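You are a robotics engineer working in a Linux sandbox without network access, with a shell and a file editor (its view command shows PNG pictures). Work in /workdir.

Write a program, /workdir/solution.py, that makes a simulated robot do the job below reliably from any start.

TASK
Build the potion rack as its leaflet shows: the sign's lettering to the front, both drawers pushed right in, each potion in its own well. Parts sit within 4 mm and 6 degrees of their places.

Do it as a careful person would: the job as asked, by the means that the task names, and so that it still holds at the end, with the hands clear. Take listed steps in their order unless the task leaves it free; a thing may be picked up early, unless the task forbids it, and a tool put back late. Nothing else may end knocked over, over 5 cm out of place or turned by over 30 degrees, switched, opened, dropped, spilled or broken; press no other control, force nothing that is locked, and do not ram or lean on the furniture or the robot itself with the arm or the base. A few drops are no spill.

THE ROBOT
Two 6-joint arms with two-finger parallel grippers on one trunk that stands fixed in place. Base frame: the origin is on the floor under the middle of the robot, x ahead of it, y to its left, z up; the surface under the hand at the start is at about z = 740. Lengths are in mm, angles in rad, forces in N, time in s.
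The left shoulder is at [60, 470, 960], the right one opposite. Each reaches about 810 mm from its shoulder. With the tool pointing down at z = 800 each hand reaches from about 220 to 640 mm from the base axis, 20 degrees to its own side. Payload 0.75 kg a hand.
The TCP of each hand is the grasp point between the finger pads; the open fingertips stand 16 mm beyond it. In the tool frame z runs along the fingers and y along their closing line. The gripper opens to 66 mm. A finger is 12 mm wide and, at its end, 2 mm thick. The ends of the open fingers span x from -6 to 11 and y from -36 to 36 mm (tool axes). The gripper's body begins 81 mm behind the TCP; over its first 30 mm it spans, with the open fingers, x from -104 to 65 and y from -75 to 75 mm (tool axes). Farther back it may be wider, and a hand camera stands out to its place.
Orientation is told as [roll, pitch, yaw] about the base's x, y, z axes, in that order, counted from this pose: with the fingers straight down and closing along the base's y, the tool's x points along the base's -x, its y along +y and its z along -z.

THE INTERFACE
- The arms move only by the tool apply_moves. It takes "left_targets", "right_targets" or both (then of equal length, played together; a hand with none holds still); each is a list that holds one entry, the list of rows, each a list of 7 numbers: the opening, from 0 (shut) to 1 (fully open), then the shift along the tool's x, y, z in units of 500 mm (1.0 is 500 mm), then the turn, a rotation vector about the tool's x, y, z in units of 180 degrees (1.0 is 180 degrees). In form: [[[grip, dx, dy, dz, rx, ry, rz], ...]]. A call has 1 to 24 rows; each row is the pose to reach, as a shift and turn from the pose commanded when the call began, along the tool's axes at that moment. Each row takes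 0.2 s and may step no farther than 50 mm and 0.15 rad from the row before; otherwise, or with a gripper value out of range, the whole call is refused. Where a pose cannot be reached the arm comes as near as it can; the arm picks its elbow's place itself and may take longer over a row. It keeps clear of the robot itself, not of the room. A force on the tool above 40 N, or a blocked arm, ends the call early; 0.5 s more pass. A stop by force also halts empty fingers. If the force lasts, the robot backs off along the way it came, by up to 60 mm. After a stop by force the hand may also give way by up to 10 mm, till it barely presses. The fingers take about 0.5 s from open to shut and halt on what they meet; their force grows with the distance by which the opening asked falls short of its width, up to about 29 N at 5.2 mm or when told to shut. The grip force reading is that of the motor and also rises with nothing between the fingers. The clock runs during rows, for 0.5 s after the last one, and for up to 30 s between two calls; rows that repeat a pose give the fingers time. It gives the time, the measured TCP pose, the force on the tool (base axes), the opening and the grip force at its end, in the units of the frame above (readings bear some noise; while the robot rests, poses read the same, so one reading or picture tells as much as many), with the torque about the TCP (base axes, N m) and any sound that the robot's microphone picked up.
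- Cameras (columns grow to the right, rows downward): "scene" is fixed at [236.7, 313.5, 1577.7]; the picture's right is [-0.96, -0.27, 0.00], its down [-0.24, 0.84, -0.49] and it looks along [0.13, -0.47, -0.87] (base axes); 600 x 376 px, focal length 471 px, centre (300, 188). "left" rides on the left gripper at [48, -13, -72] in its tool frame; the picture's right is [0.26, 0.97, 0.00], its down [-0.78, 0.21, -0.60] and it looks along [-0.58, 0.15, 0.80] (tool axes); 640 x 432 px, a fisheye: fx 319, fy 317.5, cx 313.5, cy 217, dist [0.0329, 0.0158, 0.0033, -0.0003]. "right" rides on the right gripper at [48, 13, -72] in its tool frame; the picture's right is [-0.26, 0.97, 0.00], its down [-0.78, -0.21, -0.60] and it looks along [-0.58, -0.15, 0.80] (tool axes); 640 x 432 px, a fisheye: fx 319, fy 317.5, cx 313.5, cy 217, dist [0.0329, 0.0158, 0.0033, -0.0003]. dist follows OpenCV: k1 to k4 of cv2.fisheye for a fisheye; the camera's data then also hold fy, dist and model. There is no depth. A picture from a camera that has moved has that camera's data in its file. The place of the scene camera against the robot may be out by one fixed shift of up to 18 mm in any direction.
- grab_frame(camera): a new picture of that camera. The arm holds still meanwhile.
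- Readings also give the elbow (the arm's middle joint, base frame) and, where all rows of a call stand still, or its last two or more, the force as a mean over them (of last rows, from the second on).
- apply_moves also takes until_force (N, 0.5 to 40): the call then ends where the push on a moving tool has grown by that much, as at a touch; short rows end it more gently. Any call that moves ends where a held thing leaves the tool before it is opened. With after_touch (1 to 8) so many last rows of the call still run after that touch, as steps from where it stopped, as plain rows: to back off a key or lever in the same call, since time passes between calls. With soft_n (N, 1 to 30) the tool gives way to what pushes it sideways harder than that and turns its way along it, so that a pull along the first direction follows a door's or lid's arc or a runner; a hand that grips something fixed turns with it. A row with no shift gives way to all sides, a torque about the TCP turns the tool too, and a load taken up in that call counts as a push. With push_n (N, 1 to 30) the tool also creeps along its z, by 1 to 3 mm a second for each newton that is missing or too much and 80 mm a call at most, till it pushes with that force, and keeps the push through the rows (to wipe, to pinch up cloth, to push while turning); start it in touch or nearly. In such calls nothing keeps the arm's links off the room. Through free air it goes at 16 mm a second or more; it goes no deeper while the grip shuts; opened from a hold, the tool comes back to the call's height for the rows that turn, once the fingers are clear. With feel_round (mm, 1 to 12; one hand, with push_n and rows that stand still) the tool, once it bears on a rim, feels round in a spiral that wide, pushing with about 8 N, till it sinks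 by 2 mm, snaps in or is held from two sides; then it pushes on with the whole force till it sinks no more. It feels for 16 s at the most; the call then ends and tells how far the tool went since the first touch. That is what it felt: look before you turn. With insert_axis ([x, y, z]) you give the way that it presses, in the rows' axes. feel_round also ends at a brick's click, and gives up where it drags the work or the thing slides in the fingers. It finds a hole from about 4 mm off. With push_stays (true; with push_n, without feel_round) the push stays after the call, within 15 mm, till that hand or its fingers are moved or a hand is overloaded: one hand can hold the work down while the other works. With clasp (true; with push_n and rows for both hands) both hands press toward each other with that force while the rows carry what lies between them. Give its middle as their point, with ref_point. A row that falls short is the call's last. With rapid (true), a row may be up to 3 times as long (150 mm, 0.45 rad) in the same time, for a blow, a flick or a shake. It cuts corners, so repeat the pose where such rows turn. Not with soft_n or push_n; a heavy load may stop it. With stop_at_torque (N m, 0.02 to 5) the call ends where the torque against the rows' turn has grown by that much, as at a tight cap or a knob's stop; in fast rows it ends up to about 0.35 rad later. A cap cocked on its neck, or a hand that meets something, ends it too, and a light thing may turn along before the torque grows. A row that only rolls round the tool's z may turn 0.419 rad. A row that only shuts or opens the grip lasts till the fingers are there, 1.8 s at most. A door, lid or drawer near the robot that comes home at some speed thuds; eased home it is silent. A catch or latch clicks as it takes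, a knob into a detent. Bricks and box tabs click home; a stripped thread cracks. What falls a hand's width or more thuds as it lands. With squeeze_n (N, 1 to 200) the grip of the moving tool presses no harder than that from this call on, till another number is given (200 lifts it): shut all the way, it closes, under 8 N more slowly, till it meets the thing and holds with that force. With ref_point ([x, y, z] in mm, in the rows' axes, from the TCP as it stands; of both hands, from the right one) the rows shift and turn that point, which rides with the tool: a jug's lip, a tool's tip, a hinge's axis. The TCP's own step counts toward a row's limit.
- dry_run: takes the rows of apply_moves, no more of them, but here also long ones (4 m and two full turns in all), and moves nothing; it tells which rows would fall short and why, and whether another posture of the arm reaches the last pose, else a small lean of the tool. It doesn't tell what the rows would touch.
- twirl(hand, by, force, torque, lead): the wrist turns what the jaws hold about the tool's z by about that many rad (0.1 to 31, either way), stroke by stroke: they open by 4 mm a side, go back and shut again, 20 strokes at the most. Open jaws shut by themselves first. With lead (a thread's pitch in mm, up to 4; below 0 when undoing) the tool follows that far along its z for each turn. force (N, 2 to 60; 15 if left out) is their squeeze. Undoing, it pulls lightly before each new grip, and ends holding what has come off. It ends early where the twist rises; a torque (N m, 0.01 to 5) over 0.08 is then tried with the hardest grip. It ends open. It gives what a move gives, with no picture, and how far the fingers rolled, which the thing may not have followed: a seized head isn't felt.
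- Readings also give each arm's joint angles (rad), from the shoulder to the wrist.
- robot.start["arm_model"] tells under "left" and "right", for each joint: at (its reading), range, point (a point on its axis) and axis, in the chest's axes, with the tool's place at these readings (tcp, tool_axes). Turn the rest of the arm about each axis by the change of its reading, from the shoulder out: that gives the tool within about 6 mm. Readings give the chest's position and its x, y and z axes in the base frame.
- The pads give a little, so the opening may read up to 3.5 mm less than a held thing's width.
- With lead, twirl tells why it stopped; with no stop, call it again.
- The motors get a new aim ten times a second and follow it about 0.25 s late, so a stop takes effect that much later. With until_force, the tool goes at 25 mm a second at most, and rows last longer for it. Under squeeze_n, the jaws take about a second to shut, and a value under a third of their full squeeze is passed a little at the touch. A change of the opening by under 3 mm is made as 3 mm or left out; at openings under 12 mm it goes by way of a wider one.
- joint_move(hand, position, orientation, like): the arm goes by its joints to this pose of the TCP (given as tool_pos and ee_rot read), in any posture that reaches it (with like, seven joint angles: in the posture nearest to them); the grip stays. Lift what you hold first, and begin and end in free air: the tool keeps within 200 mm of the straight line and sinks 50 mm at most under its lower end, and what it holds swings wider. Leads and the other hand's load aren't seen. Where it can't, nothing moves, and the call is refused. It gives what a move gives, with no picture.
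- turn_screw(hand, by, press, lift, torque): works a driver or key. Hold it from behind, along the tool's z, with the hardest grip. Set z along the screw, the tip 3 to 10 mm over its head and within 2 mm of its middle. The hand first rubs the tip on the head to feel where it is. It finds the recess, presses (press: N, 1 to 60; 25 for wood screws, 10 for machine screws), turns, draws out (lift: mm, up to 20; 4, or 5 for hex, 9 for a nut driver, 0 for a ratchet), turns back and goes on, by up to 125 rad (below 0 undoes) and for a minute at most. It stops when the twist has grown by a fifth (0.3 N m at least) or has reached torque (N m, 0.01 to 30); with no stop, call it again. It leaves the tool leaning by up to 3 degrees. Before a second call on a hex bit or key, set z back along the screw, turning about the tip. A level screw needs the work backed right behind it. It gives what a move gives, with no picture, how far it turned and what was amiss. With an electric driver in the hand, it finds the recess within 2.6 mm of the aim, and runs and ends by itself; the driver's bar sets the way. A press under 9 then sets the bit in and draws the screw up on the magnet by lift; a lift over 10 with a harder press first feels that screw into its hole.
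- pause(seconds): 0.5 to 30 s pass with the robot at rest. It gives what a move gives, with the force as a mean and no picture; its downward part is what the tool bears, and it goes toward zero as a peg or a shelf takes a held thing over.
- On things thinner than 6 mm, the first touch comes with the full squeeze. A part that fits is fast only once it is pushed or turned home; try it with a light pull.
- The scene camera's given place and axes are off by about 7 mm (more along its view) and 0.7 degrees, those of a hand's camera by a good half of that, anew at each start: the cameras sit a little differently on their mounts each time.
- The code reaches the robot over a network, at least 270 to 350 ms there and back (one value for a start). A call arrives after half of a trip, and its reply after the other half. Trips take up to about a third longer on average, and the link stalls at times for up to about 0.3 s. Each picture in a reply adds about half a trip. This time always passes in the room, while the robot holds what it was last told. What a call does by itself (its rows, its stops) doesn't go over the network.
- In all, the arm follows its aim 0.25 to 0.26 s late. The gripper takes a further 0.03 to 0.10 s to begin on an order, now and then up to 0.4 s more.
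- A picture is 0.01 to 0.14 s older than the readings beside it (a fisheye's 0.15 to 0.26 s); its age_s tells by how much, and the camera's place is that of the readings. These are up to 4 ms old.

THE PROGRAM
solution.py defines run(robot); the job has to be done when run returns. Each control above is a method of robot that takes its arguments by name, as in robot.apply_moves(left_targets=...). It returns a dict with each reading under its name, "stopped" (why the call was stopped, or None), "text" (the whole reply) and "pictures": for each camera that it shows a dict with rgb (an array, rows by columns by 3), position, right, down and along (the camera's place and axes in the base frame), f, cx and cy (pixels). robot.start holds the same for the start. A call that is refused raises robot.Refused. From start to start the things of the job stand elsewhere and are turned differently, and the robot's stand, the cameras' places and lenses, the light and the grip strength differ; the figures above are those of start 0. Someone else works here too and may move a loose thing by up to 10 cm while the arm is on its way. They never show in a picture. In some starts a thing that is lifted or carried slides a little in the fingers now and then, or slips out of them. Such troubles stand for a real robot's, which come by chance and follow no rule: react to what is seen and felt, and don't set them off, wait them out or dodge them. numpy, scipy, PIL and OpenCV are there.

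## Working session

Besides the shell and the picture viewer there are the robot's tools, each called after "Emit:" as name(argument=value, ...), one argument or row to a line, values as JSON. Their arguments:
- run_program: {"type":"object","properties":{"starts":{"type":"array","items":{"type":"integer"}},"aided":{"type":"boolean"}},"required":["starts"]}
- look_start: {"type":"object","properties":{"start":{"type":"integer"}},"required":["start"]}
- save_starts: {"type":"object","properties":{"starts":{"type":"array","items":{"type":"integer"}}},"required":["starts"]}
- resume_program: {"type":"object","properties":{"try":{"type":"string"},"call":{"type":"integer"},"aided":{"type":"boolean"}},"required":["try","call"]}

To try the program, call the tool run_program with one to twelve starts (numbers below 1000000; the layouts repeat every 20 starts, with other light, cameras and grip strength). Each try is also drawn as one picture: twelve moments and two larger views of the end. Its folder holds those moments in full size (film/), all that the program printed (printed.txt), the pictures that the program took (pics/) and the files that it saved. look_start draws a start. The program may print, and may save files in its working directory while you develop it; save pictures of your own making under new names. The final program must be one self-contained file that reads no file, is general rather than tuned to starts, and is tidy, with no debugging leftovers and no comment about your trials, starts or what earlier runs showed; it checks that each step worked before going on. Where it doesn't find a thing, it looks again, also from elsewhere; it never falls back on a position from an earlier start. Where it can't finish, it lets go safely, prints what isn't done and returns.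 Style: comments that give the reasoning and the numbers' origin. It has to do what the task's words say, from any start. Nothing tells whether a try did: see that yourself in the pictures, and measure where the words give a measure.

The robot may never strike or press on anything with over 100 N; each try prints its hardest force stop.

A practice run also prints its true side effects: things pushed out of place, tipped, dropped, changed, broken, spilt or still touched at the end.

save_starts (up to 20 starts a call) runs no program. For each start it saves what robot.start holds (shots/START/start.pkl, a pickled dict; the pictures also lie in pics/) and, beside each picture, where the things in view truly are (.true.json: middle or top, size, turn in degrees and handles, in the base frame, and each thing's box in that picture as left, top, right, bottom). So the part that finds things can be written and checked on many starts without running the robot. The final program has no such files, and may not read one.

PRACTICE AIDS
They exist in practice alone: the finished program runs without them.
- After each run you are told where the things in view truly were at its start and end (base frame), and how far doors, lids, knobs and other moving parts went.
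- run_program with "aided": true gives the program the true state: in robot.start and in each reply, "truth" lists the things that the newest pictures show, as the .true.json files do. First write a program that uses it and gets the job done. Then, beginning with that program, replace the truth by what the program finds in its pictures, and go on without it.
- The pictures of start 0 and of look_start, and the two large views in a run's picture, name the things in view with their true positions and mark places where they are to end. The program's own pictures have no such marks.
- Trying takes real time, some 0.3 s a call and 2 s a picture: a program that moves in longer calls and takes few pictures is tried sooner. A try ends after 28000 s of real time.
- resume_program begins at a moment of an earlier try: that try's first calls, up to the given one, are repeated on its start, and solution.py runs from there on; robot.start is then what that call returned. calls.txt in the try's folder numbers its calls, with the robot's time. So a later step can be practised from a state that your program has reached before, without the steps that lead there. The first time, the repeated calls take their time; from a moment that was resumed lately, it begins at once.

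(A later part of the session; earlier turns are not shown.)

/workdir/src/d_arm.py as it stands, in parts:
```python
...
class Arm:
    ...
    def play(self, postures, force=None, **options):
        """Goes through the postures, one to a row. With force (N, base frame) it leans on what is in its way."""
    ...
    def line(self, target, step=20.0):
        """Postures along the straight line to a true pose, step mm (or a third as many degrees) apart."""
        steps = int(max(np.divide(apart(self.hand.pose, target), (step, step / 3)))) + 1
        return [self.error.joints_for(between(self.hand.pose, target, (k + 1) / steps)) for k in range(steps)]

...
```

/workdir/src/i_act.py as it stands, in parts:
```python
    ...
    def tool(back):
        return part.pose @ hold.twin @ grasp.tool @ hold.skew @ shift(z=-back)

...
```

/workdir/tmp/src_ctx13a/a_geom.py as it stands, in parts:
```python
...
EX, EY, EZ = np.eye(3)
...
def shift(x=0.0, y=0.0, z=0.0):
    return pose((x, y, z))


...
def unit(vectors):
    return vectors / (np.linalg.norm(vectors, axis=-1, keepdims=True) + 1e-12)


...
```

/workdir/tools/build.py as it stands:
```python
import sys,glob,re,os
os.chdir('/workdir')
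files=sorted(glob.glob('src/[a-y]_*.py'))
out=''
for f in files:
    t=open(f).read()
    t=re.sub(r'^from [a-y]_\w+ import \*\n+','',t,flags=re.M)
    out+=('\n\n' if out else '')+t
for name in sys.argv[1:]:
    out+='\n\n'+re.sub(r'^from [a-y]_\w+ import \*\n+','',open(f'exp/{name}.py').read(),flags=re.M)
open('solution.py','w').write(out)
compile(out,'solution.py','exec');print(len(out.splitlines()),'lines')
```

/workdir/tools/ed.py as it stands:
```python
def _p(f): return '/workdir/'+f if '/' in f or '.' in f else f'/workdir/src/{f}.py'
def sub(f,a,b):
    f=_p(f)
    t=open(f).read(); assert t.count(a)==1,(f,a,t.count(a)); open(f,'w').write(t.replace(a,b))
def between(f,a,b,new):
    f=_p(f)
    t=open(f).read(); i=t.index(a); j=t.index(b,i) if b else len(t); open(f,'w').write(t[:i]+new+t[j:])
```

Emit:
run_program(
  starts=[441,450,455,462],
  aided=true,
)

```text
start 441: the program ran to its end; ended at 678 s after 209 calls; force stops 0; side effects: none; picture: runs/046_start441/film.png
truly, at the start (base frame, mm): stepped side middle [568.0, 176.0, 831.0], turned 0.0 degrees; bottle tread middle [428.0, 145.0, 756.0], turned -90.0 degrees; herb drawer middle [472.0, -251.0, 766.0], turned -80.0 degrees; stepped side middle [508.0, 164.0, 831.0], turned -180.0 degrees; bottle tread middle [342.0, 14.0, 756.0], turned 81.0 degrees; herb drawer middle [461.0, -358.0, 766.0], turned -31.0 degrees; drawer divider middle [538.0, 68.0, 773.0], turned -90.0 degrees; potions sign middle [571.0, -302.0, 769.0], turned -90.0 degrees; red potion middle [378.0, -327.0, 774.0], turned -90.0 degrees; yellow potion middle [378.0, -215.0, 774.0], turned -90.0 degrees; blue potion middle [340.0, -399.0, 774.0], turned -157.0 degrees; green potion middle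 [356.0, -261.0, 774.0], turned 135.0 degrees; potion rack plinth middle [478.0, -80.0, 764.0], turned -90.0 degrees; potion rack board middle [453.0, -80.0, 750.0], turned -90.0 degrees
truly, at the end (base frame, mm): stepped side middle [483.0, -147.0, 837.0], turned -90.0 degrees; bottle tread middle [428.0, 145.0, 756.0], turned -90.0 degrees; herb drawer middle [471.0, -251.0, 766.0], turned -80.0 degrees; stepped side middle [483.0, -15.0, 837.0], turned -90.0 degrees; bottle tread middle [341.0, 14.0, 756.0], turned 81.0 degrees; herb drawer middle [459.0, -358.0, 766.0], turned -31.0 degrees; drawer divider middle [538.0, 67.0, 773.0], turned -90.0 degrees; potions sign middle [622.0, -309.0, 743.0], turned -90.0 degrees; red potion middle [377.0, -327.0, 774.0], turned -90.0 degrees; yellow potion middle [377.0, -215.0, 774.0], turned -90.0 degrees; blue potion middle [339.0, -399.0, 774.0], turned -157.0 degrees; green potion middle [355.0, -261.0, 774.0], turned 135.0 degrees; tea towel middle [598.0, -553.0, 760.0], its own corners [[591.0, -686.0, 741.0], [657.0, -571.0, 742.0], [541.0, -448.0, 741.0], [570.0, -638.0, 759.0]], 23% lying open
[20] DROP side at [110.7 301.6  25.4   0.2   0.6 -88.4]
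[21] dropped
[129] DROP sign at [ 115.5 -210.7   49.6   -0.5   12.    -4.3]
[130] dropped
[131] the sign has slipped out
[144] drag sign at [ 146. -210.   -2.] by [ -0.  -36.    3.7]
[172] drag sign at [ 146. -229.   -5.] by None
[172] no hand can get at the sign
[184] drag sign at [ 146. -229.   -5.] by None
[184] no hand can get at the sign
[196] drag sign at [ 145. -229.   -5.] by None
[196] no hand can get at the sign
[208] drag sign at [ 146. -229.   -5.] by None
[208] SKIP sign no hand can get at the sign
[209] the rack is built
[209] real 557 s

start 450: the program ran to its end; ended at 611 s after 264 calls; force stops 0; side effects: none; picture: runs/046_start450/film.png
truly, at the start (base frame, mm): stepped side middle [568.0, 176.0, 831.0], turned 0.0 degrees; bottle tread middle [432.0, 170.0, 756.0], turned 83.0 degrees; herb drawer middle [472.0, -251.0, 766.0], turned -80.0 degrees; stepped side middle [508.0, 164.0, 831.0], turned -180.0 degrees; bottle tread middle [318.0, 74.0, 756.0], turned 88.0 degrees; herb drawer middle [472.0, -348.0, 766.0], turned -105.0 degrees; drawer divider middle [538.0, 68.0, 773.0], turned -90.0 degrees; potions sign middle [571.0, -302.0, 769.0], turned -90.0 degrees; red potion middle [391.0, -321.0, 774.0], turned 156.0 degrees; yellow potion middle [378.0, -215.0, 774.0], turned -90.0 degrees; blue potion middle [367.0, -390.0, 774.0], turned -157.0 degrees; green potion middle [353.0, -271.0, 774.0], turned -90.0 degrees; potion rack plinth middle [478.0, -80.0, 764.0], turned -90.0 degrees; potion rack board middle [453.0, -80.0, 750.0], turned -90.0 degrees
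truly, at the end (base frame, mm): stepped side middle [483.0, -146.0, 837.0], turned -90.0 degrees; bottle tread middle [431.0, 170.0, 756.0], turned 83.0 degrees; herb drawer middle [471.0, -251.0, 766.0], turned -80.0 degrees; stepped side middle [482.0, -14.0, 837.0], turned -90.0 degrees; bottle tread middle [317.0, 74.0, 756.0], turned 88.0 degrees; herb drawer middle [471.0, -348.0, 766.0], turned -105.0 degrees; drawer divider middle [537.0, 68.0, 773.0], turned -90.0 degrees; potions sign middle [526.0, -80.0, 919.0], turned -90.0 degrees; red potion middle [390.0, -321.0, 774.0], turned 156.0 degrees; yellow potion middle [377.0, -215.0, 774.0], turned -90.0 degrees; blue potion middle [367.0, -390.0, 774.0], turned -157.0 degrees; green potion middle [352.0, -271.0, 774.0], turned -90.0 degrees; tea towel middle [598.0, -553.0, 760.0], its own corners [[592.0, -685.0, 741.0], [658.0, -571.0, 742.0], [541.0, -448.0, 741.0], [571.0, -637.0, 759.0]], 23% lying open
[60] DROP side at [ 99.5 271.9  15.5   0.3   0.3  95.5]
[61] dropped
[123] the sign isn't where it was
[126] DROP sign at [111.8 -87.8  49.8  -0.2  10.5  -8.2]
[127] dropped
[128] the sign has slipped out
[142] drag sign at [154. -93.  -6.] by [  -0. -120.    0.]
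[233]     seating sign -> False [-2.2  0.6 35.1  3.5  0.   0.5]
[235] the sign has slid in the fingers
[263] the rack is built
[264] real 443 s

start 455: the program ran to its end; ended at 1007 s after 341 calls; force stops 0; side effects: none; picture: runs/046_start455/film.png
truly, at the start (base frame, mm): stepped side middle [518.0, 176.0, 831.0], turned 0.0 degrees; bottle tread middle [378.0, 145.0, 756.0], turned -90.0 degrees; herb drawer middle [422.0, -251.0, 766.0], turned -80.0 degrees; stepped side middle [458.0, 164.0, 831.0], turned -180.0 degrees; bottle tread middle [300.0, 145.0, 756.0], turned -90.0 degrees; herb drawer middle [422.0, -348.0, 766.0], turned -105.0 degrees; drawer divider middle [488.0, 68.0, 773.0], turned -90.0 degrees; potions sign middle [521.0, -302.0, 769.0], turned -90.0 degrees; red potion middle [328.0, -327.0, 774.0], turned -90.0 degrees; yellow potion middle [328.0, -215.0, 774.0], turned -90.0 degrees; blue potion middle [303.0, -383.0, 774.0], turned -90.0 degrees; green potion middle [283.0, -268.0, 774.0], turned -62.0 degrees; potion rack plinth middle [428.0, -80.0, 764.0], turned -90.0 degrees; potion rack board middle [403.0, -80.0, 750.0], turned -90.0 degrees; potion rack leaflet middle [704.0, 29.0, 873.0], turned -91.0 degrees
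truly, at the end (base frame, mm): stepped side middle [433.0, -146.0, 837.0], turned -90.0 degrees; bottle tread middle [375.0, 145.0, 756.0], turned -93.0 degrees; herb drawer middle [422.0, -251.0, 766.0], turned -80.0 degrees; stepped side middle [433.0, -14.0, 837.0], turned -90.0 degrees; bottle tread middle [300.0, 145.0, 756.0], turned -90.0 degrees; herb drawer middle [422.0, -348.0, 766.0], turned -105.0 degrees; drawer divider middle [488.0, 68.0, 773.0], turned -90.0 degrees; potions sign middle [477.0, -80.0, 919.0], turned -90.0 degrees; red potion middle [328.0, -327.0, 774.0], turned -90.0 degrees; yellow potion middle [328.0, -215.0, 774.0], turned -90.0 degrees; blue potion middle [303.0, -383.0, 774.0], turned -90.0 degrees; green potion middle [283.0, -268.0, 774.0], turned -62.0 degrees; tea towel middle [548.0, -553.0, 760.0], its own corners [[542.0, -685.0, 741.0], [608.0, -571.0, 742.0], [491.0, -448.0, 741.0], [521.0, -637.0, 759.0]], 23% lying open
[20] DROP side at [116.7 287.2  24.4  -0.3  -0.5 -86.8]
[21] dropped
[37] the side has slid in the fingers
[137] DROP sign at [ 118.4 -184.9   50.     0.6   10.7   -6.2]
[138] dropped
[139] the sign has slipped out
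[151] drag sign at [ 152. -192.   -6.] by [15.6 -9.   5. ]
[177] drag sign at [ 152. -192.   -6.] by [ 9.  15.6  1.2]
[202] drag sign at [ 153. -191.   -6.] by [ -0. -36.   0.]
[245] the right arm has stopped in row 7 (right hand): the held thing left the tool; the commanded pose is now the measured one
[246] the sign has slipped out
[269] the fingers missed the sign
[272] the sign isn't where it was
[295] the left arm has stopped in row 9 (left hand): the held thing left the tool; the commanded pose is now the measured one
[296] the sign has slipped out
[340] the rack is built
[341] real 797 s

start 462: the program ran to its end; ended at 901 s after 362 calls; force stops 0; side effects: none; picture: runs/046_start462/film.png
truly, at the start (base frame, mm): stepped side middle [568.0, 126.0, 831.0], turned 0.0 degrees; bottle tread middle [428.0, 95.0, 756.0], turned -90.0 degrees; herb drawer middle [472.0, -301.0, 766.0], turned -80.0 degrees; stepped side middle [508.0, 114.0, 831.0], turned -180.0 degrees; bottle tread middle [351.0, 36.0, 756.0], turned 93.0 degrees; herb drawer middle [472.0, -398.0, 766.0], turned -105.0 degrees; drawer divider middle [538.0, 18.0, 773.0], turned -90.0 degrees; potions sign middle [571.0, -352.0, 769.0], turned -90.0 degrees; red potion middle [378.0, -377.0, 774.0], turned -90.0 degrees; yellow potion middle [378.0, -265.0, 774.0], turned -90.0 degrees; blue potion middle [340.0, -444.0, 774.0], turned -166.0 degrees; green potion middle [353.0, -321.0, 774.0], turned -90.0 degrees; potion rack plinth middle [478.0, -130.0, 764.0], turned -90.0 degrees; potion rack board middle [453.0, -130.0, 750.0], turned -90.0 degrees
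truly, at the end (base frame, mm): stepped side middle [484.0, -63.0, 837.0], turned -90.0 degrees; bottle tread middle [428.0, 95.0, 756.0], turned -90.0 degrees; herb drawer middle [472.0, -301.0, 766.0], turned -80.0 degrees; stepped side middle [484.0, -195.0, 837.0], turned -90.0 degrees; bottle tread middle [351.0, 36.0, 756.0], turned 93.0 degrees; herb drawer middle [472.0, -398.0, 766.0], turned -105.0 degrees; drawer divider middle [538.0, 18.0, 773.0], turned -90.0 degrees; potions sign middle [528.0, -129.0, 919.0], turned -90.0 degrees; red potion middle [378.0, -377.0, 774.0], turned -90.0 degrees; yellow potion middle [378.0, -265.0, 774.0], turned -90.0 degrees; blue potion middle [340.0, -444.0, 774.0], turned -166.0 degrees; green potion middle [353.0, -321.0, 774.0], turned -90.0 degrees; tea towel middle [598.0, -603.0, 760.0], its own corners [[592.0, -735.0, 741.0], [658.0, -621.0, 742.0], [541.0, -498.0, 741.0], [571.0, -687.0, 759.0]], 23% lying open
[22] DROP side at [106.7 287.8  21.8   0.9   0.1  86.3]
[23] dropped
[49] the side isn't where it was
[56] no free path for the right arm
[62] no free path for the right arm
[100]     seating left side -> False [ 5.6  0.4 28.6 -4.9 -5.2  0.4]
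[205] DROP sign at [ 104.8 -113.5   39.5   -0.7    9.1    5.8]
[206] dropped
[207] the sign has slipped out
[219] drag sign at [ 132. -110.    1.] by [ -9.  -15.6   1.2]
[311]     seating sign -> False [-1.8 -1.5 34.4  4.3 -0.5  0.6]
[313] the sign has slid in the fingers
[361] the rack is built
[362] real 675 s
```

```bash
cd /workdir && ./py - <<'E'
from ed import *
between('i_act','''    # A dragging hand lags by about 8 mm.''','''    part.drags.append''','''    # A dragging hand lags by about 8 mm. The friction of this push stays under the 10 N that shift the board.
    # The shoulder's own friction lightens the push on a way outward, and adds to it on a way inward.
    push = 6 + 3 * unit(drag) @ unit((tool[:3, 3] - arm.kinematics.shoulder) * (1, 1, 0))
    arm.play([arm.q] * 3 + arm.line(shift(*drag + 8 * unit(drag)) @ tool, 4), force=-push * EZ)
''')
E
./py tools/build.py dev; cp -r src tmp/src_ctx13b
```

```text
2998 lines
```

Emit:
run_program(
  starts=[510,511,512,513,514,515,516,517,518,519],
  aided=true,
)

```text
start 510: the program ran to its end; ended at 1104 s after 541 calls; force stops 0; side effects: none; picture: runs/047_start510/film.png
truly, at the start (base frame, mm): stepped side middle [568.0, 176.0, 831.0], turned 0.0 degrees; bottle tread middle [432.0, 170.0, 756.0], turned 83.0 degrees; herb drawer middle [472.0, -251.0, 766.0], turned -80.0 degrees; stepped side middle [508.0, 164.0, 831.0], turned -180.0 degrees; bottle tread middle [318.0, 74.0, 756.0], turned 88.0 degrees; herb drawer middle [472.0, -348.0, 766.0], turned -105.0 degrees; drawer divider middle [538.0, 68.0, 773.0], turned -90.0 degrees; potions sign middle [571.0, -302.0, 769.0], turned -90.0 degrees; red potion middle [391.0, -321.0, 774.0], turned 156.0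 degrees; yellow potion middle [378.0, -215.0, 774.0], turned -90.0 degrees; blue potion middle [367.0, -390.0, 774.0], turned -157.0 degrees; green potion middle [353.0, -271.0, 774.0], turned -90.0 degrees; potion rack plinth middle [478.0, -80.0, 764.0], turned -90.0 degrees; potion rack board middle [453.0, -80.0, 750.0], turned -90.0 degrees; potion rack leaflet middle [772.0, -100.0, 873.0], turned -91.0 degrees
truly, at the end (base frame, mm): stepped side middle [484.0, -146.0, 837.0], turned -90.0 degrees; bottle tread middle [494.0, -81.0, 854.0], turned 90.0 degrees; herb drawer middle [458.0, -48.0, 786.0], turned -90.0 degrees; stepped side middle [484.0, -14.0, 837.0], turned -90.0 degrees; bottle tread middle [449.0, -81.0, 812.0], turned 90.0 degrees; herb drawer middle [459.0, -114.0, 786.0], turned -90.0 degrees; drawer divider middle [466.0, -80.0, 780.0], turned 90.0 degrees; potions sign middle [528.0, -80.0, 919.0], turned -90.0 degrees; red potion middle [449.0, -53.0, 835.0], turned -36.0 degrees; yellow potion middle [449.0, -109.0, 835.0], turned 118.0 degrees; blue potion middle [494.0, -53.0, 877.0], turned 85.0 degrees; green potion middle [494.0, -108.0, 877.0], turned 26.0 degrees; tea towel middle [598.0, -553.0, 760.0], its own corners [[591.0, -686.0, 741.0], [657.0, -571.0, 742.0], [541.0, -448.0, 741.0], [570.0, -638.0, 759.0]], 23% lying open
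[342] the drawer isn't where it was
[539] the rack is built
[541] real 1037 s

start 511: the program ran to its end; ended at 1000 s after 490 calls; force stops 0; side effects: none; picture: runs/047_start511/film.png
truly, at the start (base frame, mm): stepped side middle [518.0, 226.0, 831.0], turned 0.0 degrees; bottle tread middle [376.0, 207.0, 756.0], turned 81.0 degrees; herb drawer middle [422.0, -201.0, 766.0], turned -80.0 degrees; stepped side middle [458.0, 214.0, 831.0], turned -180.0 degrees; bottle tread middle [300.0, 195.0, 756.0], turned -90.0 degrees; herb drawer middle [422.0, -298.0, 766.0], turned -105.0 degrees; drawer divider middle [488.0, 118.0, 773.0], turned -90.0 degrees; potions sign middle [521.0, -252.0, 769.0], turned -90.0 degrees; red potion middle [330.0, -289.0, 774.0], turned -102.0 degrees; yellow potion middle [328.0, -165.0, 774.0], turned -90.0 degrees; blue potion middle [303.0, -333.0, 774.0], turned -90.0 degrees; green potion middle [317.0, -210.0, 774.0], turned 57.0 degrees; potion rack plinth middle [428.0, -30.0, 764.0], turned -90.0 degrees; potion rack board middle [403.0, -30.0, 750.0], turned -90.0 degrees
truly, at the end (base frame, mm): stepped side middle [435.0, -96.0, 837.0], turned -90.0 degrees; bottle tread middle [444.0, -30.0, 854.0], turned -90.0 degrees; herb drawer middle [409.0, 2.0, 786.0], turned -90.0 degrees; stepped side middle [435.0, 36.0, 837.0], turned -90.0 degrees; bottle tread middle [400.0, -31.0, 812.0], turned 90.0 degrees; herb drawer middle [409.0, -63.0, 786.0], turned -90.0 degrees; drawer divider middle [416.0, -30.0, 780.0], turned -90.0 degrees; potions sign middle [479.0, -30.0, 919.0], turned -90.0 degrees; red potion middle [400.0, -2.0, 835.0], turned 56.0 degrees; yellow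 potion middle [400.0, -59.0, 835.0], turned 138.0 degrees; blue potion middle [444.0, -2.0, 877.0], turned 149.0 degrees; green potion middle [444.0, -58.0, 877.0], turned -58.0 degrees; tea towel middle [548.0, -503.0, 760.0], its own corners [[541.0, -636.0, 741.0], [607.0, -521.0, 742.0], [491.0, -398.0, 741.0], [520.0, -588.0, 759.0]], 23% lying open
[488] the rack is built
[490] real 918 s

start 512: the program ran to its end; ended at 1070 s after 524 calls; force stops 0; side effects: none; picture: runs/047_start512/film.png
truly, at the start (base frame, mm): stepped side middle [518.0, 176.0, 831.0], turned 0.0 degrees; bottle tread middle [396.0, 115.0, 756.0], turned -104.0 degrees; herb drawer middle [422.0, -251.0, 766.0], turned -80.0 degrees; stepped side middle [458.0, 164.0, 831.0], turned -180.0 degrees; bottle tread middle [302.0, 164.0, 756.0], turned 76.0 degrees; herb drawer middle [422.0, -348.0, 766.0], turned -105.0 degrees; drawer divider middle [488.0, 68.0, 773.0], turned -90.0 degrees; potions sign middle [521.0, -302.0, 769.0], turned -90.0 degrees; red potion middle [328.0, -327.0, 774.0], turned -90.0 degrees; yellow potion middle [328.0, -215.0, 774.0], turned -90.0 degrees; blue potion middle [303.0, -383.0, 774.0], turned -90.0 degrees; green potion middle [303.0, -271.0, 774.0], turned -90.0 degrees; potion rack plinth middle [428.0, -80.0, 764.0], turned -90.0 degrees; potion rack board middle [403.0, -80.0, 750.0], turned -90.0 degrees; potion rack leaflet middle [717.0, 28.0, 873.0], turned -98.0 degrees
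truly, at the end (base frame, mm): stepped side middle [435.0, -146.0, 837.0], turned -90.0 degrees; bottle tread middle [401.0, -79.0, 812.0], turned -90.0 degrees; herb drawer middle [409.0, -47.0, 786.0], turned -90.0 degrees; stepped side middle [435.0, -14.0, 837.0], turned -90.0 degrees; bottle tread middle [445.0, -80.0, 854.0], turned -90.0 degrees; herb drawer middle [409.0, -112.0, 786.0], turned -90.0 degrees; drawer divider middle [416.0, -80.0, 780.0], turned 90.0 degrees; potions sign middle [480.0, -80.0, 919.0], turned -90.0 degrees; red potion middle [401.0, -51.0, 835.0], turned 61.0 degrees; yellow potion middle [401.0, -107.0, 835.0], turned -1.0 degrees; blue potion middle [445.0, -52.0, 877.0], turned 143.0 degrees; green potion middle [445.0, -108.0, 877.0], turned 30.0 degrees; tea towel middle [548.0, -553.0, 760.0], its own corners [[541.0, -686.0, 741.0], [607.0, -571.0, 742.0], [491.0, -448.0, 741.0], [520.0, -638.0, 759.0]], 23% lying open
[522] the rack is built
[524] real 974 s

start 513: the program ran to its end; ended at 1005 s after 500 calls; force stops 0; side effects: none; picture: runs/047_start513/film.png
truly, at the start (base frame, mm): stepped side middle [518.0, 326.0, 831.0], turned 0.0 degrees; bottle tread middle [378.0, 295.0, 756.0], turned -90.0 degrees; herb drawer middle [422.0, -101.0, 766.0], turned -80.0 degrees; stepped side middle [458.0, 314.0, 831.0], turned -180.0 degrees; bottle tread middle [311.0, 315.0, 756.0], turned -93.0 degrees; herb drawer middle [422.0, -198.0, 766.0], turned -105.0 degrees; drawer divider middle [488.0, 218.0, 773.0], turned -90.0 degrees; potions sign middle [521.0, -152.0, 769.0], turned -90.0 degrees; red potion middle [328.0, -177.0, 774.0], turned -90.0 degrees; yellow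 potion middle [328.0, -65.0, 774.0], turned -90.0 degrees; blue potion middle [285.0, -247.0, 774.0], turned -62.0 degrees; green potion middle [303.0, -121.0, 774.0], turned -90.0 degrees; potion rack plinth middle [428.0, 70.0, 764.0], turned -90.0 degrees; potion rack board middle [403.0, 70.0, 750.0], turned -90.0 degrees; potion rack leaflet middle [727.0, 52.0, 873.0], turned -81.0 degrees
truly, at the end (base frame, mm): stepped side middle [434.0, 4.0, 837.0], turned -90.0 degrees; bottle tread middle [399.0, 70.0, 812.0], turned 90.0 degrees; herb drawer middle [408.0, 102.0, 786.0], turned -90.0 degrees; stepped side middle [434.0, 136.0, 837.0], turned -90.0 degrees; bottle tread middle [443.0, 70.0, 854.0], turned 90.0 degrees; herb drawer middle [407.0, 37.0, 786.0], turned -90.0 degrees; drawer divider middle [415.0, 70.0, 780.0], turned -90.0 degrees; potions sign middle [477.0, 70.0, 919.0], turned -90.0 degrees; red potion middle [399.0, 98.0, 835.0], turned 158.0 degrees; yellow potion middle [399.0, 41.0, 835.0], turned -79.0 degrees; blue potion middle [443.0, 98.0, 877.0], turned 167.0 degrees; green potion middle [442.0, 42.0, 877.0], turned -63.0 degrees; tea towel middle [548.0, -403.0, 760.0], its own corners [[541.0, -536.0, 741.0], [607.0, -421.0, 742.0], [491.0, -298.0, 741.0], [520.0, -488.0, 759.0]], 23% lying open
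[498] the rack is built
[500] real 898 s

start 514: the program ran to its end; ended at 1174 s after 581 calls; force stops 0; side effects: none; picture: runs/047_start514/film.png
truly, at the start (base frame, mm): stepped side middle [568.0, 176.0, 831.0], turned 0.0 degrees; bottle tread middle [428.0, 145.0, 756.0], turned -90.0 degrees; herb drawer middle [472.0, -251.0, 766.0], turned -80.0 degrees; stepped side middle [508.0, 164.0, 831.0], turned -180.0 degrees; bottle tread middle [315.0, 65.0, 756.0], turned -104.0 degrees; herb drawer middle [472.0, -348.0, 766.0], turned -105.0 degrees; drawer divider middle [538.0, 68.0, 773.0], turned -90.0 degrees; potions sign middle [571.0, -302.0, 769.0], turned -90.0 degrees; red potion middle [396.0, -316.0, 774.0], turned 97.0 degrees; yellow potion middle [395.0, -209.0, 774.0], turned -94.0 degrees; blue potion middle [372.0, -403.0, 774.0], turned -118.0 degrees; green potion middle [355.0, -260.0, 774.0], turned 77.0 degrees; potion rack plinth middle [478.0, -80.0, 764.0], turned -90.0 degrees; potion rack board middle [453.0, -80.0, 750.0], turned -90.0 degrees
truly, at the end (base frame, mm): stepped side middle [485.0, -147.0, 837.0], turned -90.0 degrees; bottle tread middle [494.0, -81.0, 854.0], turned -90.0 degrees; herb drawer middle [458.0, -114.0, 786.0], turned -90.0 degrees; stepped side middle [485.0, -15.0, 837.0], turned -90.0 degrees; bottle tread middle [450.0, -81.0, 812.0], turned -90.0 degrees; herb drawer middle [458.0, -49.0, 786.0], turned -90.0 degrees; drawer divider middle [466.0, -81.0, 780.0], turned 90.0 degrees; potions sign middle [528.0, -81.0, 919.0], turned -90.0 degrees; red potion middle [450.0, -54.0, 835.0], turned -109.0 degrees; yellow potion middle [450.0, -110.0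, 835.0], turned 144.0 degrees; blue potion middle [494.0, -53.0, 877.0], turned -7.0 degrees; green potion middle [494.0, -109.0, 877.0], turned -169.0 degrees; tea towel middle [598.0, -553.0, 760.0], its own corners [[591.0, -686.0, 741.0], [657.0, -571.0, 742.0], [541.0, -448.0, 741.0], [570.0, -638.0, 759.0]], 23% lying open
[233] the tread isn't where it was
[461] the fingers missed the green potion
[471] the fingers missed the green potion
[579] the rack is built
[581] real 1098 s

start 515: the program ran to its end; ended at 1045 s after 510 calls; force stops 0; side effects: none; picture: runs/047_start515/film.png
truly, at the start (base frame, mm): stepped side middle [518.0, 176.0, 831.0], turned 0.0 degrees; bottle tread middle [378.0, 145.0, 756.0], turned -90.0 degrees; herb drawer middle [422.0, -251.0, 766.0], turned -80.0 degrees; stepped side middle [458.0, 164.0, 831.0], turned -180.0 degrees; bottle tread middle [300.0, 145.0, 756.0], turned -90.0 degrees; herb drawer middle [422.0, -348.0, 766.0], turned -105.0 degrees; drawer divider middle [488.0, 68.0, 773.0], turned -90.0 degrees; potions sign middle [521.0, -302.0, 769.0], turned -90.0 degrees; red potion middle [328.0, -327.0, 774.0], turned -90.0 degrees; yellow potion middle [328.0, -215.0, 774.0], turned -90.0 degrees; blue potion middle [303.0, -383.0, 774.0], turned -90.0 degrees; green potion middle [283.0, -268.0, 774.0], turned -62.0 degrees; potion rack plinth middle [428.0, -80.0, 764.0], turned -90.0 degrees; potion rack board middle [403.0, -80.0, 750.0], turned -90.0 degrees; potion rack leaflet middle [704.0, 29.0, 873.0], turned -91.0 degrees
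truly, at the end (base frame, mm): stepped side middle [435.0, -147.0, 837.0], turned -90.0 degrees; bottle tread middle [444.0, -81.0, 854.0], turned 90.0 degrees; herb drawer middle [409.0, -48.0, 786.0], turned -90.0 degrees; stepped side middle [435.0, -15.0, 837.0], turned -90.0 degrees; bottle tread middle [399.0, -81.0, 812.0], turned 90.0 degrees; herb drawer middle [409.0, -113.0, 786.0], turned -90.0 degrees; drawer divider middle [416.0, -81.0, 780.0], turned 90.0 degrees; potions sign middle [478.0, -80.0, 919.0], turned -90.0 degrees; red potion middle [399.0, -53.0, 835.0], turned 67.0 degrees; yellow potion middle [399.0, -110.0, 835.0], turned -14.0 degrees; blue potion middle [444.0, -53.0, 877.0], turned 137.0 degrees; green potion middle [444.0, -109.0, 877.0], turned 62.0 degrees; tea towel middle [548.0, -553.0, 760.0], its own corners [[541.0, -686.0, 741.0], [607.0, -571.0, 742.0], [491.0, -448.0, 741.0], [520.0, -638.0, 759.0]], 23% lying open
[508] the rack is built
[510] real 929 s

start 516: the program ran to its end; ended at 2418 s after 1501 calls; force stops 0; side effects: pr step1 is still touched; pr blue is still touched; picture: runs/047_start516/film.png
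truly, at the start (base frame, mm): stepped side middle [518.0, 226.0, 831.0], turned 0.0 degrees; bottle tread middle [387.0, 238.0, 756.0], turned 71.0 degrees; herb drawer middle [422.0, -201.0, 766.0], turned -80.0 degrees; stepped side middle [458.0, 214.0, 831.0], turned -180.0 degrees; bottle tread middle [300.0, 195.0, 756.0], turned -90.0 degrees; herb drawer middle [414.0, -299.0, 766.0], turned -160.0 degrees; drawer divider middle [488.0, 118.0, 773.0], turned -90.0 degrees; potions sign middle [521.0, -252.0, 769.0], turned -90.0 degrees; red potion middle [326.0, -295.0, 774.0], turned -94.0 degrees; yellow potion middle [332.0, -152.0, 774.0], turned 13.0 degrees; blue potion middle [303.0, -333.0, 774.0], turned -90.0 degrees; green potion middle [292.0, -218.0, 774.0], turned 24.0 degrees; potion rack plinth middle [428.0, -30.0, 764.0], turned -90.0 degrees; potion rack board middle [403.0, -30.0, 750.0], turned -90.0 degrees; potion rack leaflet middle [704.0, -139.0, 873.0], turned -92.0 degrees
truly, at the end (base frame, mm): stepped side middle [440.0, -92.0, 848.0], turned -91.0 degrees; bottle tread middle [406.0, -26.0, 817.0], turned -90.0 degrees; herb drawer middle [414.0, -60.0, 786.0], turned -90.0 degrees; stepped side middle [441.0, 40.0, 837.0], turned -91.0 degrees; bottle tread middle [449.0, -26.0, 861.0], turned 89.0 degrees; herb drawer middle [414.0, 5.0, 786.0], turned -90.0 degrees; drawer divider middle [421.0, -28.0, 780.0], turned -90.0 degrees; potions sign middle [481.0, -23.0, 927.0], turned -93.0 degrees; red potion middle [330.0, -293.0, 774.0], turned -95.0 degrees; yellow potion middle [336.0, -150.0, 774.0], turned 12.0 degrees; blue potion middle [451.0, 2.0, 891.0], turned 152.0 degrees; green potion middle [448.0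, -51.0, 887.0], turned 178.0 degrees; potion rack plinth middle [434.0, -28.0, 764.0], turned -90.0 degrees; potion rack board middle [408.0, -29.0, 750.0], turned -90.0 degrees; potion rack leaflet middle [704.0, -139.0, 873.0], turned -92.0 degrees
   seating green potion -> False [-6.5 -5.8 23.5 -5.5  5.8  0.1]
[892]     seating green potion -> False [-5.  -6.2 23.5 -5.4  5.8 -0.4]
[910]     seating green potion -> False [-4.9 -5.9 23.2 -5.3  5.9 -0.2]
[928]     seating green potion -> False [-4.9 -5.3 24.  -5.1  5.7 -0.1]
[928] the green potion didn't go in
[946]     seating green potion -> False [-7.1 -9.  23.8 -4.6  4.5  0.6]
[963]     seating green potion -> False [-4.2 -5.8 23.5 -5.1  4.9 -0.6]
[979]     seating green potion -> False [-4.5 -7.3 24.1 -5.5  4.7 -0.8]
[998]     seating green potion -> False [-5.7 -3.4 23.8 -5.3  6.2  0. ]
[998] the green potion didn't go in
[1005] the green potion has slid in the fingers
[1070] the fingers missed the blue potion
[1107]     seating blue potion -> False [-1.4 -6.3 24.8 -5.4  0.2 -0.1]
[1126]     seating blue potion -> False [-3.2 -5.5 23.5 -5.2  4.2 -0.3]
[1146]     seating blue potion -> False [-2.9 -7.8 18.8 -6.   4.3 -0.5]
[1165]     seating blue potion -> False [-2.4 -6.8 20.4 -5.2  5.3 -0.5]
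[1165] the blue potion didn't go in
[1187]     seating blue potion -> False [-3.6 -6.6 19.6 -5.4  4.9 -0.4]
[1207]     seating blue potion -> False [-3.8 -6.7 19.2 -5.2  4.7 -0.7]
[1223]     seating blue potion -> False [-3.3 -5.2 22.  -6.1  3.6 -1. ]
[1243]     seating blue potion -> False [-2.1 -6.6 21.  -5.2  4.7 -0.9]
[1243] the blue potion didn't go in
[1265]     seating blue potion -> False [-1.7 -6.7 20.7 -5.5  4.7 -0.5]
[1284]     seating blue potion -> False [-2.3 -6.8 18.4 -5.5  4.8 -0.3]
[1304]     seating blue potion -> False [-1.9 -6.2 18.2 -6.   4.5 -1.4]
[1323]     seating blue potion -> False [-1.2 -2.1 23.8 -5.   3.3 -0.9]
[1323] the blue potion didn't go in
[1344]     seating blue potion -> False [ 0.1 -1.  27.  -4.7  3.1 -0.4]
[1361]     seating blue potion -> False [ 0.7  0.  28.5 -3.8  2.7 -1. ]
[1378]     seating blue potion -> False [ 0.2 -1.  25.3 -5.1  3.7  0. ]
[1396]     seating blue potion -> False [ 0.9 -0.6 25.2 -4.7  4.1 -0. ]
[1396] the blue potion didn't go in
[1418]     seating blue potion -> False [-0.2 -1.3 29.5 -4.7  2.8  0.1]
[1420] the blue potion has slid in the fingers
[1441]     seating blue potion -> False [ 0.6 -0.5 28.2 -5.2  3.8  0.4]
[1459]     seating blue potion -> False [ 0.5 -1.7 25.7 -5.1  4.7 -0.2]
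[1475]     seating blue potion -> False [ 0.2  0.7 26.4 -4.6  3.7  0. ]
[1492]     seating blue potion -> False [ 0.4 -0.6 27.  -5.1  3.5  1.2]
[1492] the blue potion didn't go in
[1501] CAP
[1501] real 2237 s

start 517: the program ran to its end; ended at 1135 s after 512 calls; force stops 0; side effects: none; picture: runs/047_start517/film.png
truly, at the start (base frame, mm): stepped side middle [518.0, 226.0, 831.0], turned 0.0 degrees; bottle tread middle [378.0, 195.0, 756.0], turned -90.0 degrees; herb drawer middle [422.0, -201.0, 766.0], turned -80.0 degrees; stepped side middle [458.0, 214.0, 831.0], turned -180.0 degrees; bottle tread middle [300.0, 195.0, 756.0], turned -90.0 degrees; herb drawer middle [410.0, -319.0, 766.0], turned 37.0 degrees; drawer divider middle [488.0, 118.0, 773.0], turned -90.0 degrees; potions sign middle [521.0, -252.0, 769.0], turned -90.0 degrees; red potion middle [328.0, -277.0, 774.0], turned -90.0 degrees; yellow potion middle [328.0, -165.0, 774.0], turned -90.0 degrees; blue potion middle [307.0, -348.0, 774.0], turned 12.0 degrees; green potion middle [303.0, -221.0, 774.0], turned -90.0 degrees; potion rack plinth middle [428.0, -30.0, 764.0], turned -90.0 degrees; potion rack board middle [403.0, -30.0, 750.0], turned -90.0 degrees
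truly, at the end (base frame, mm): stepped side middle [433.0, -96.0, 837.0], turned -90.0 degrees; bottle tread middle [442.0, -30.0, 854.0], turned 90.0 degrees; herb drawer middle [407.0, -63.0, 786.0], turned -90.0 degrees; stepped side middle [433.0, 36.0, 837.0], turned -90.0 degrees; bottle tread middle [398.0, -30.0, 812.0], turned 90.0 degrees; herb drawer middle [406.0, 3.0, 786.0], turned -90.0 degrees; drawer divider middle [414.0, -30.0, 780.0], turned -90.0 degrees; potions sign middle [477.0, -29.0, 919.0], turned -90.0 degrees; red potion middle [398.0, -2.0, 835.0], turned 69.0 degrees; yellow potion middle [398.0, -59.0, 835.0], turned -26.0 degrees; blue potion middle [442.0, -1.0, 877.0], turned -104.0 degrees; green potion middle [442.0, -58.0, 877.0], turned 20.0 degrees; tea towel middle [548.0, -503.0, 760.0], its own corners [[542.0, -635.0, 741.0], [608.0, -521.0, 742.0], [491.0, -398.0, 741.0], [521.0, -587.0, 759.0]], 23% lying open
[510] the rack is built
[512] real 1033 s

start 518: the program ran to its end; ended at 1213 s after 565 calls; force stops 0; side effects: none; picture: runs/047_start518/film.png
truly, at the start (base frame, mm): stepped side middle [568.0, 126.0, 831.0], turned 0.0 degrees; bottle tread middle [428.0, 95.0, 756.0], turned -90.0 degrees; herb drawer middle [472.0, -301.0, 766.0], turned -80.0 degrees; stepped side middle [508.0, 114.0, 831.0], turned -180.0 degrees; bottle tread middle [343.0, -93.0, 756.0], turned 88.0 degrees; herb drawer middle [472.0, -398.0, 766.0], turned -105.0 degrees; drawer divider middle [538.0, 18.0, 773.0], turned -90.0 degrees; potions sign middle [571.0, -352.0, 769.0], turned -90.0 degrees; red potion middle [378.0, -377.0, 774.0], turned -90.0 degrees; yellow potion middle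 [378.0, -265.0, 774.0], turned -90.0 degrees; blue potion middle [377.0, -440.0, 774.0], turned 86.0 degrees; green potion middle [363.0, -317.0, 774.0], turned -157.0 degrees; potion rack plinth middle [478.0, -130.0, 764.0], turned -90.0 degrees; potion rack board middle [453.0, -130.0, 750.0], turned -90.0 degrees; potion rack leaflet middle [755.0, -86.0, 873.0], turned -83.0 degrees
truly, at the end (base frame, mm): stepped side middle [484.0, -65.0, 837.0], turned -90.0 degrees; bottle tread middle [493.0, -131.0, 854.0], turned -90.0 degrees; herb drawer middle [458.0, -164.0, 786.0], turned -90.0 degrees; stepped side middle [484.0, -197.0, 837.0], turned -90.0 degrees; bottle tread middle [449.0, -131.0, 812.0], turned 90.0 degrees; herb drawer middle [458.0, -98.0, 786.0], turned -90.0 degrees; drawer divider middle [466.0, -131.0, 780.0], turned 89.0 degrees; potions sign middle [528.0, -130.0, 919.0], turned -90.0 degrees; red potion middle [449.0, -102.0, 835.0], turned 80.0 degrees; yellow potion middle [449.0, -159.0, 835.0], turned 126.0 degrees; blue potion middle [494.0, -103.0, 877.0], turned -35.0 degrees; green potion middle [494.0, -159.0, 877.0], turned -55.0 degrees; tea towel middle [598.0, -603.0, 760.0], its own corners [[591.0, -736.0, 741.0], [657.0, -621.0, 742.0], [541.0, -498.0, 741.0], [570.0, -688.0, 759.0]], 23% lying open
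[43] the side has slid in the fingers
[195] the tread isn't where it was
[564] the rack is built
[565] real 1141 s

start 519: the program ran to its end; ended at 1319 s after 684 calls; force stops 0; side effects: none; picture: runs/047_start519/film.png
truly, at the start (base frame, mm): stepped side middle [568.0, 176.0, 831.0], turned 0.0 degrees; bottle tread middle [405.0, 188.0, 756.0], turned -44.0 degrees; herb drawer middle [472.0, -251.0, 766.0], turned -80.0 degrees; stepped side middle [508.0, 164.0, 831.0], turned -180.0 degrees; bottle tread middle [321.0, -152.0, 756.0], turned 79.0 degrees; herb drawer middle [472.0, -348.0, 766.0], turned -105.0 degrees; drawer divider middle [538.0, 68.0, 773.0], turned -90.0 degrees; potions sign middle [571.0, -302.0, 769.0], turned -90.0 degrees; red potion middle [378.0, -327.0, 774.0], turned -90.0 degrees; yellow potion middle [397.0, -236.0, 774.0], turned 5.0 degrees; blue potion middle [368.0, -380.0, 774.0], turned 83.0 degrees; green potion middle [353.0, -271.0, 774.0], turned -90.0 degrees; potion rack plinth middle [478.0, -80.0, 764.0], turned -90.0 degrees; potion rack board middle [453.0, -80.0, 750.0], turned -90.0 degrees; potion rack leaflet middle [741.0, -170.0, 873.0], turned -96.0 degrees
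truly, at the end (base frame, mm): stepped side middle [483.0, -145.0, 837.0], turned -90.0 degrees; bottle tread middle [493.0, -80.0, 854.0], turned -90.0 degrees; herb drawer middle [458.0, -112.0, 786.0], turned -90.0 degrees; stepped side middle [484.0, -13.0, 837.0], turned -90.0 degrees; bottle tread middle [448.0, -79.0, 812.0], turned 90.0 degrees; herb drawer middle [458.0, -47.0, 786.0], turned -90.0 degrees; drawer divider middle [465.0, -79.0, 780.0], turned 90.0 degrees; potions sign middle [527.0, -79.0, 919.0], turned -90.0 degrees; red potion middle [449.0, -51.0, 835.0], turned 89.0 degrees; yellow potion middle [448.0, -107.0, 835.0], turned -160.0 degrees; blue potion middle [493.0, -51.0, 877.0], turned -37.0 degrees; green potion middle [493.0, -108.0, 877.0], turned 72.0 degrees; tea towel middle [598.0, -553.0, 760.0], its own corners [[591.0, -686.0, 741.0], [657.0, -571.0, 742.0], [541.0, -448.0, 741.0], [570.0, -638.0, 759.0]], 23% lying open
[272] the sign isn't where it was
[297] the sign isn't where it was
[344] the sign isn't where it was
[363] the sign isn't where it was
[383] the sign isn't where it was
[419] the sign isn't where it was
[682] the rack is built
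[684] real 1147 s
```

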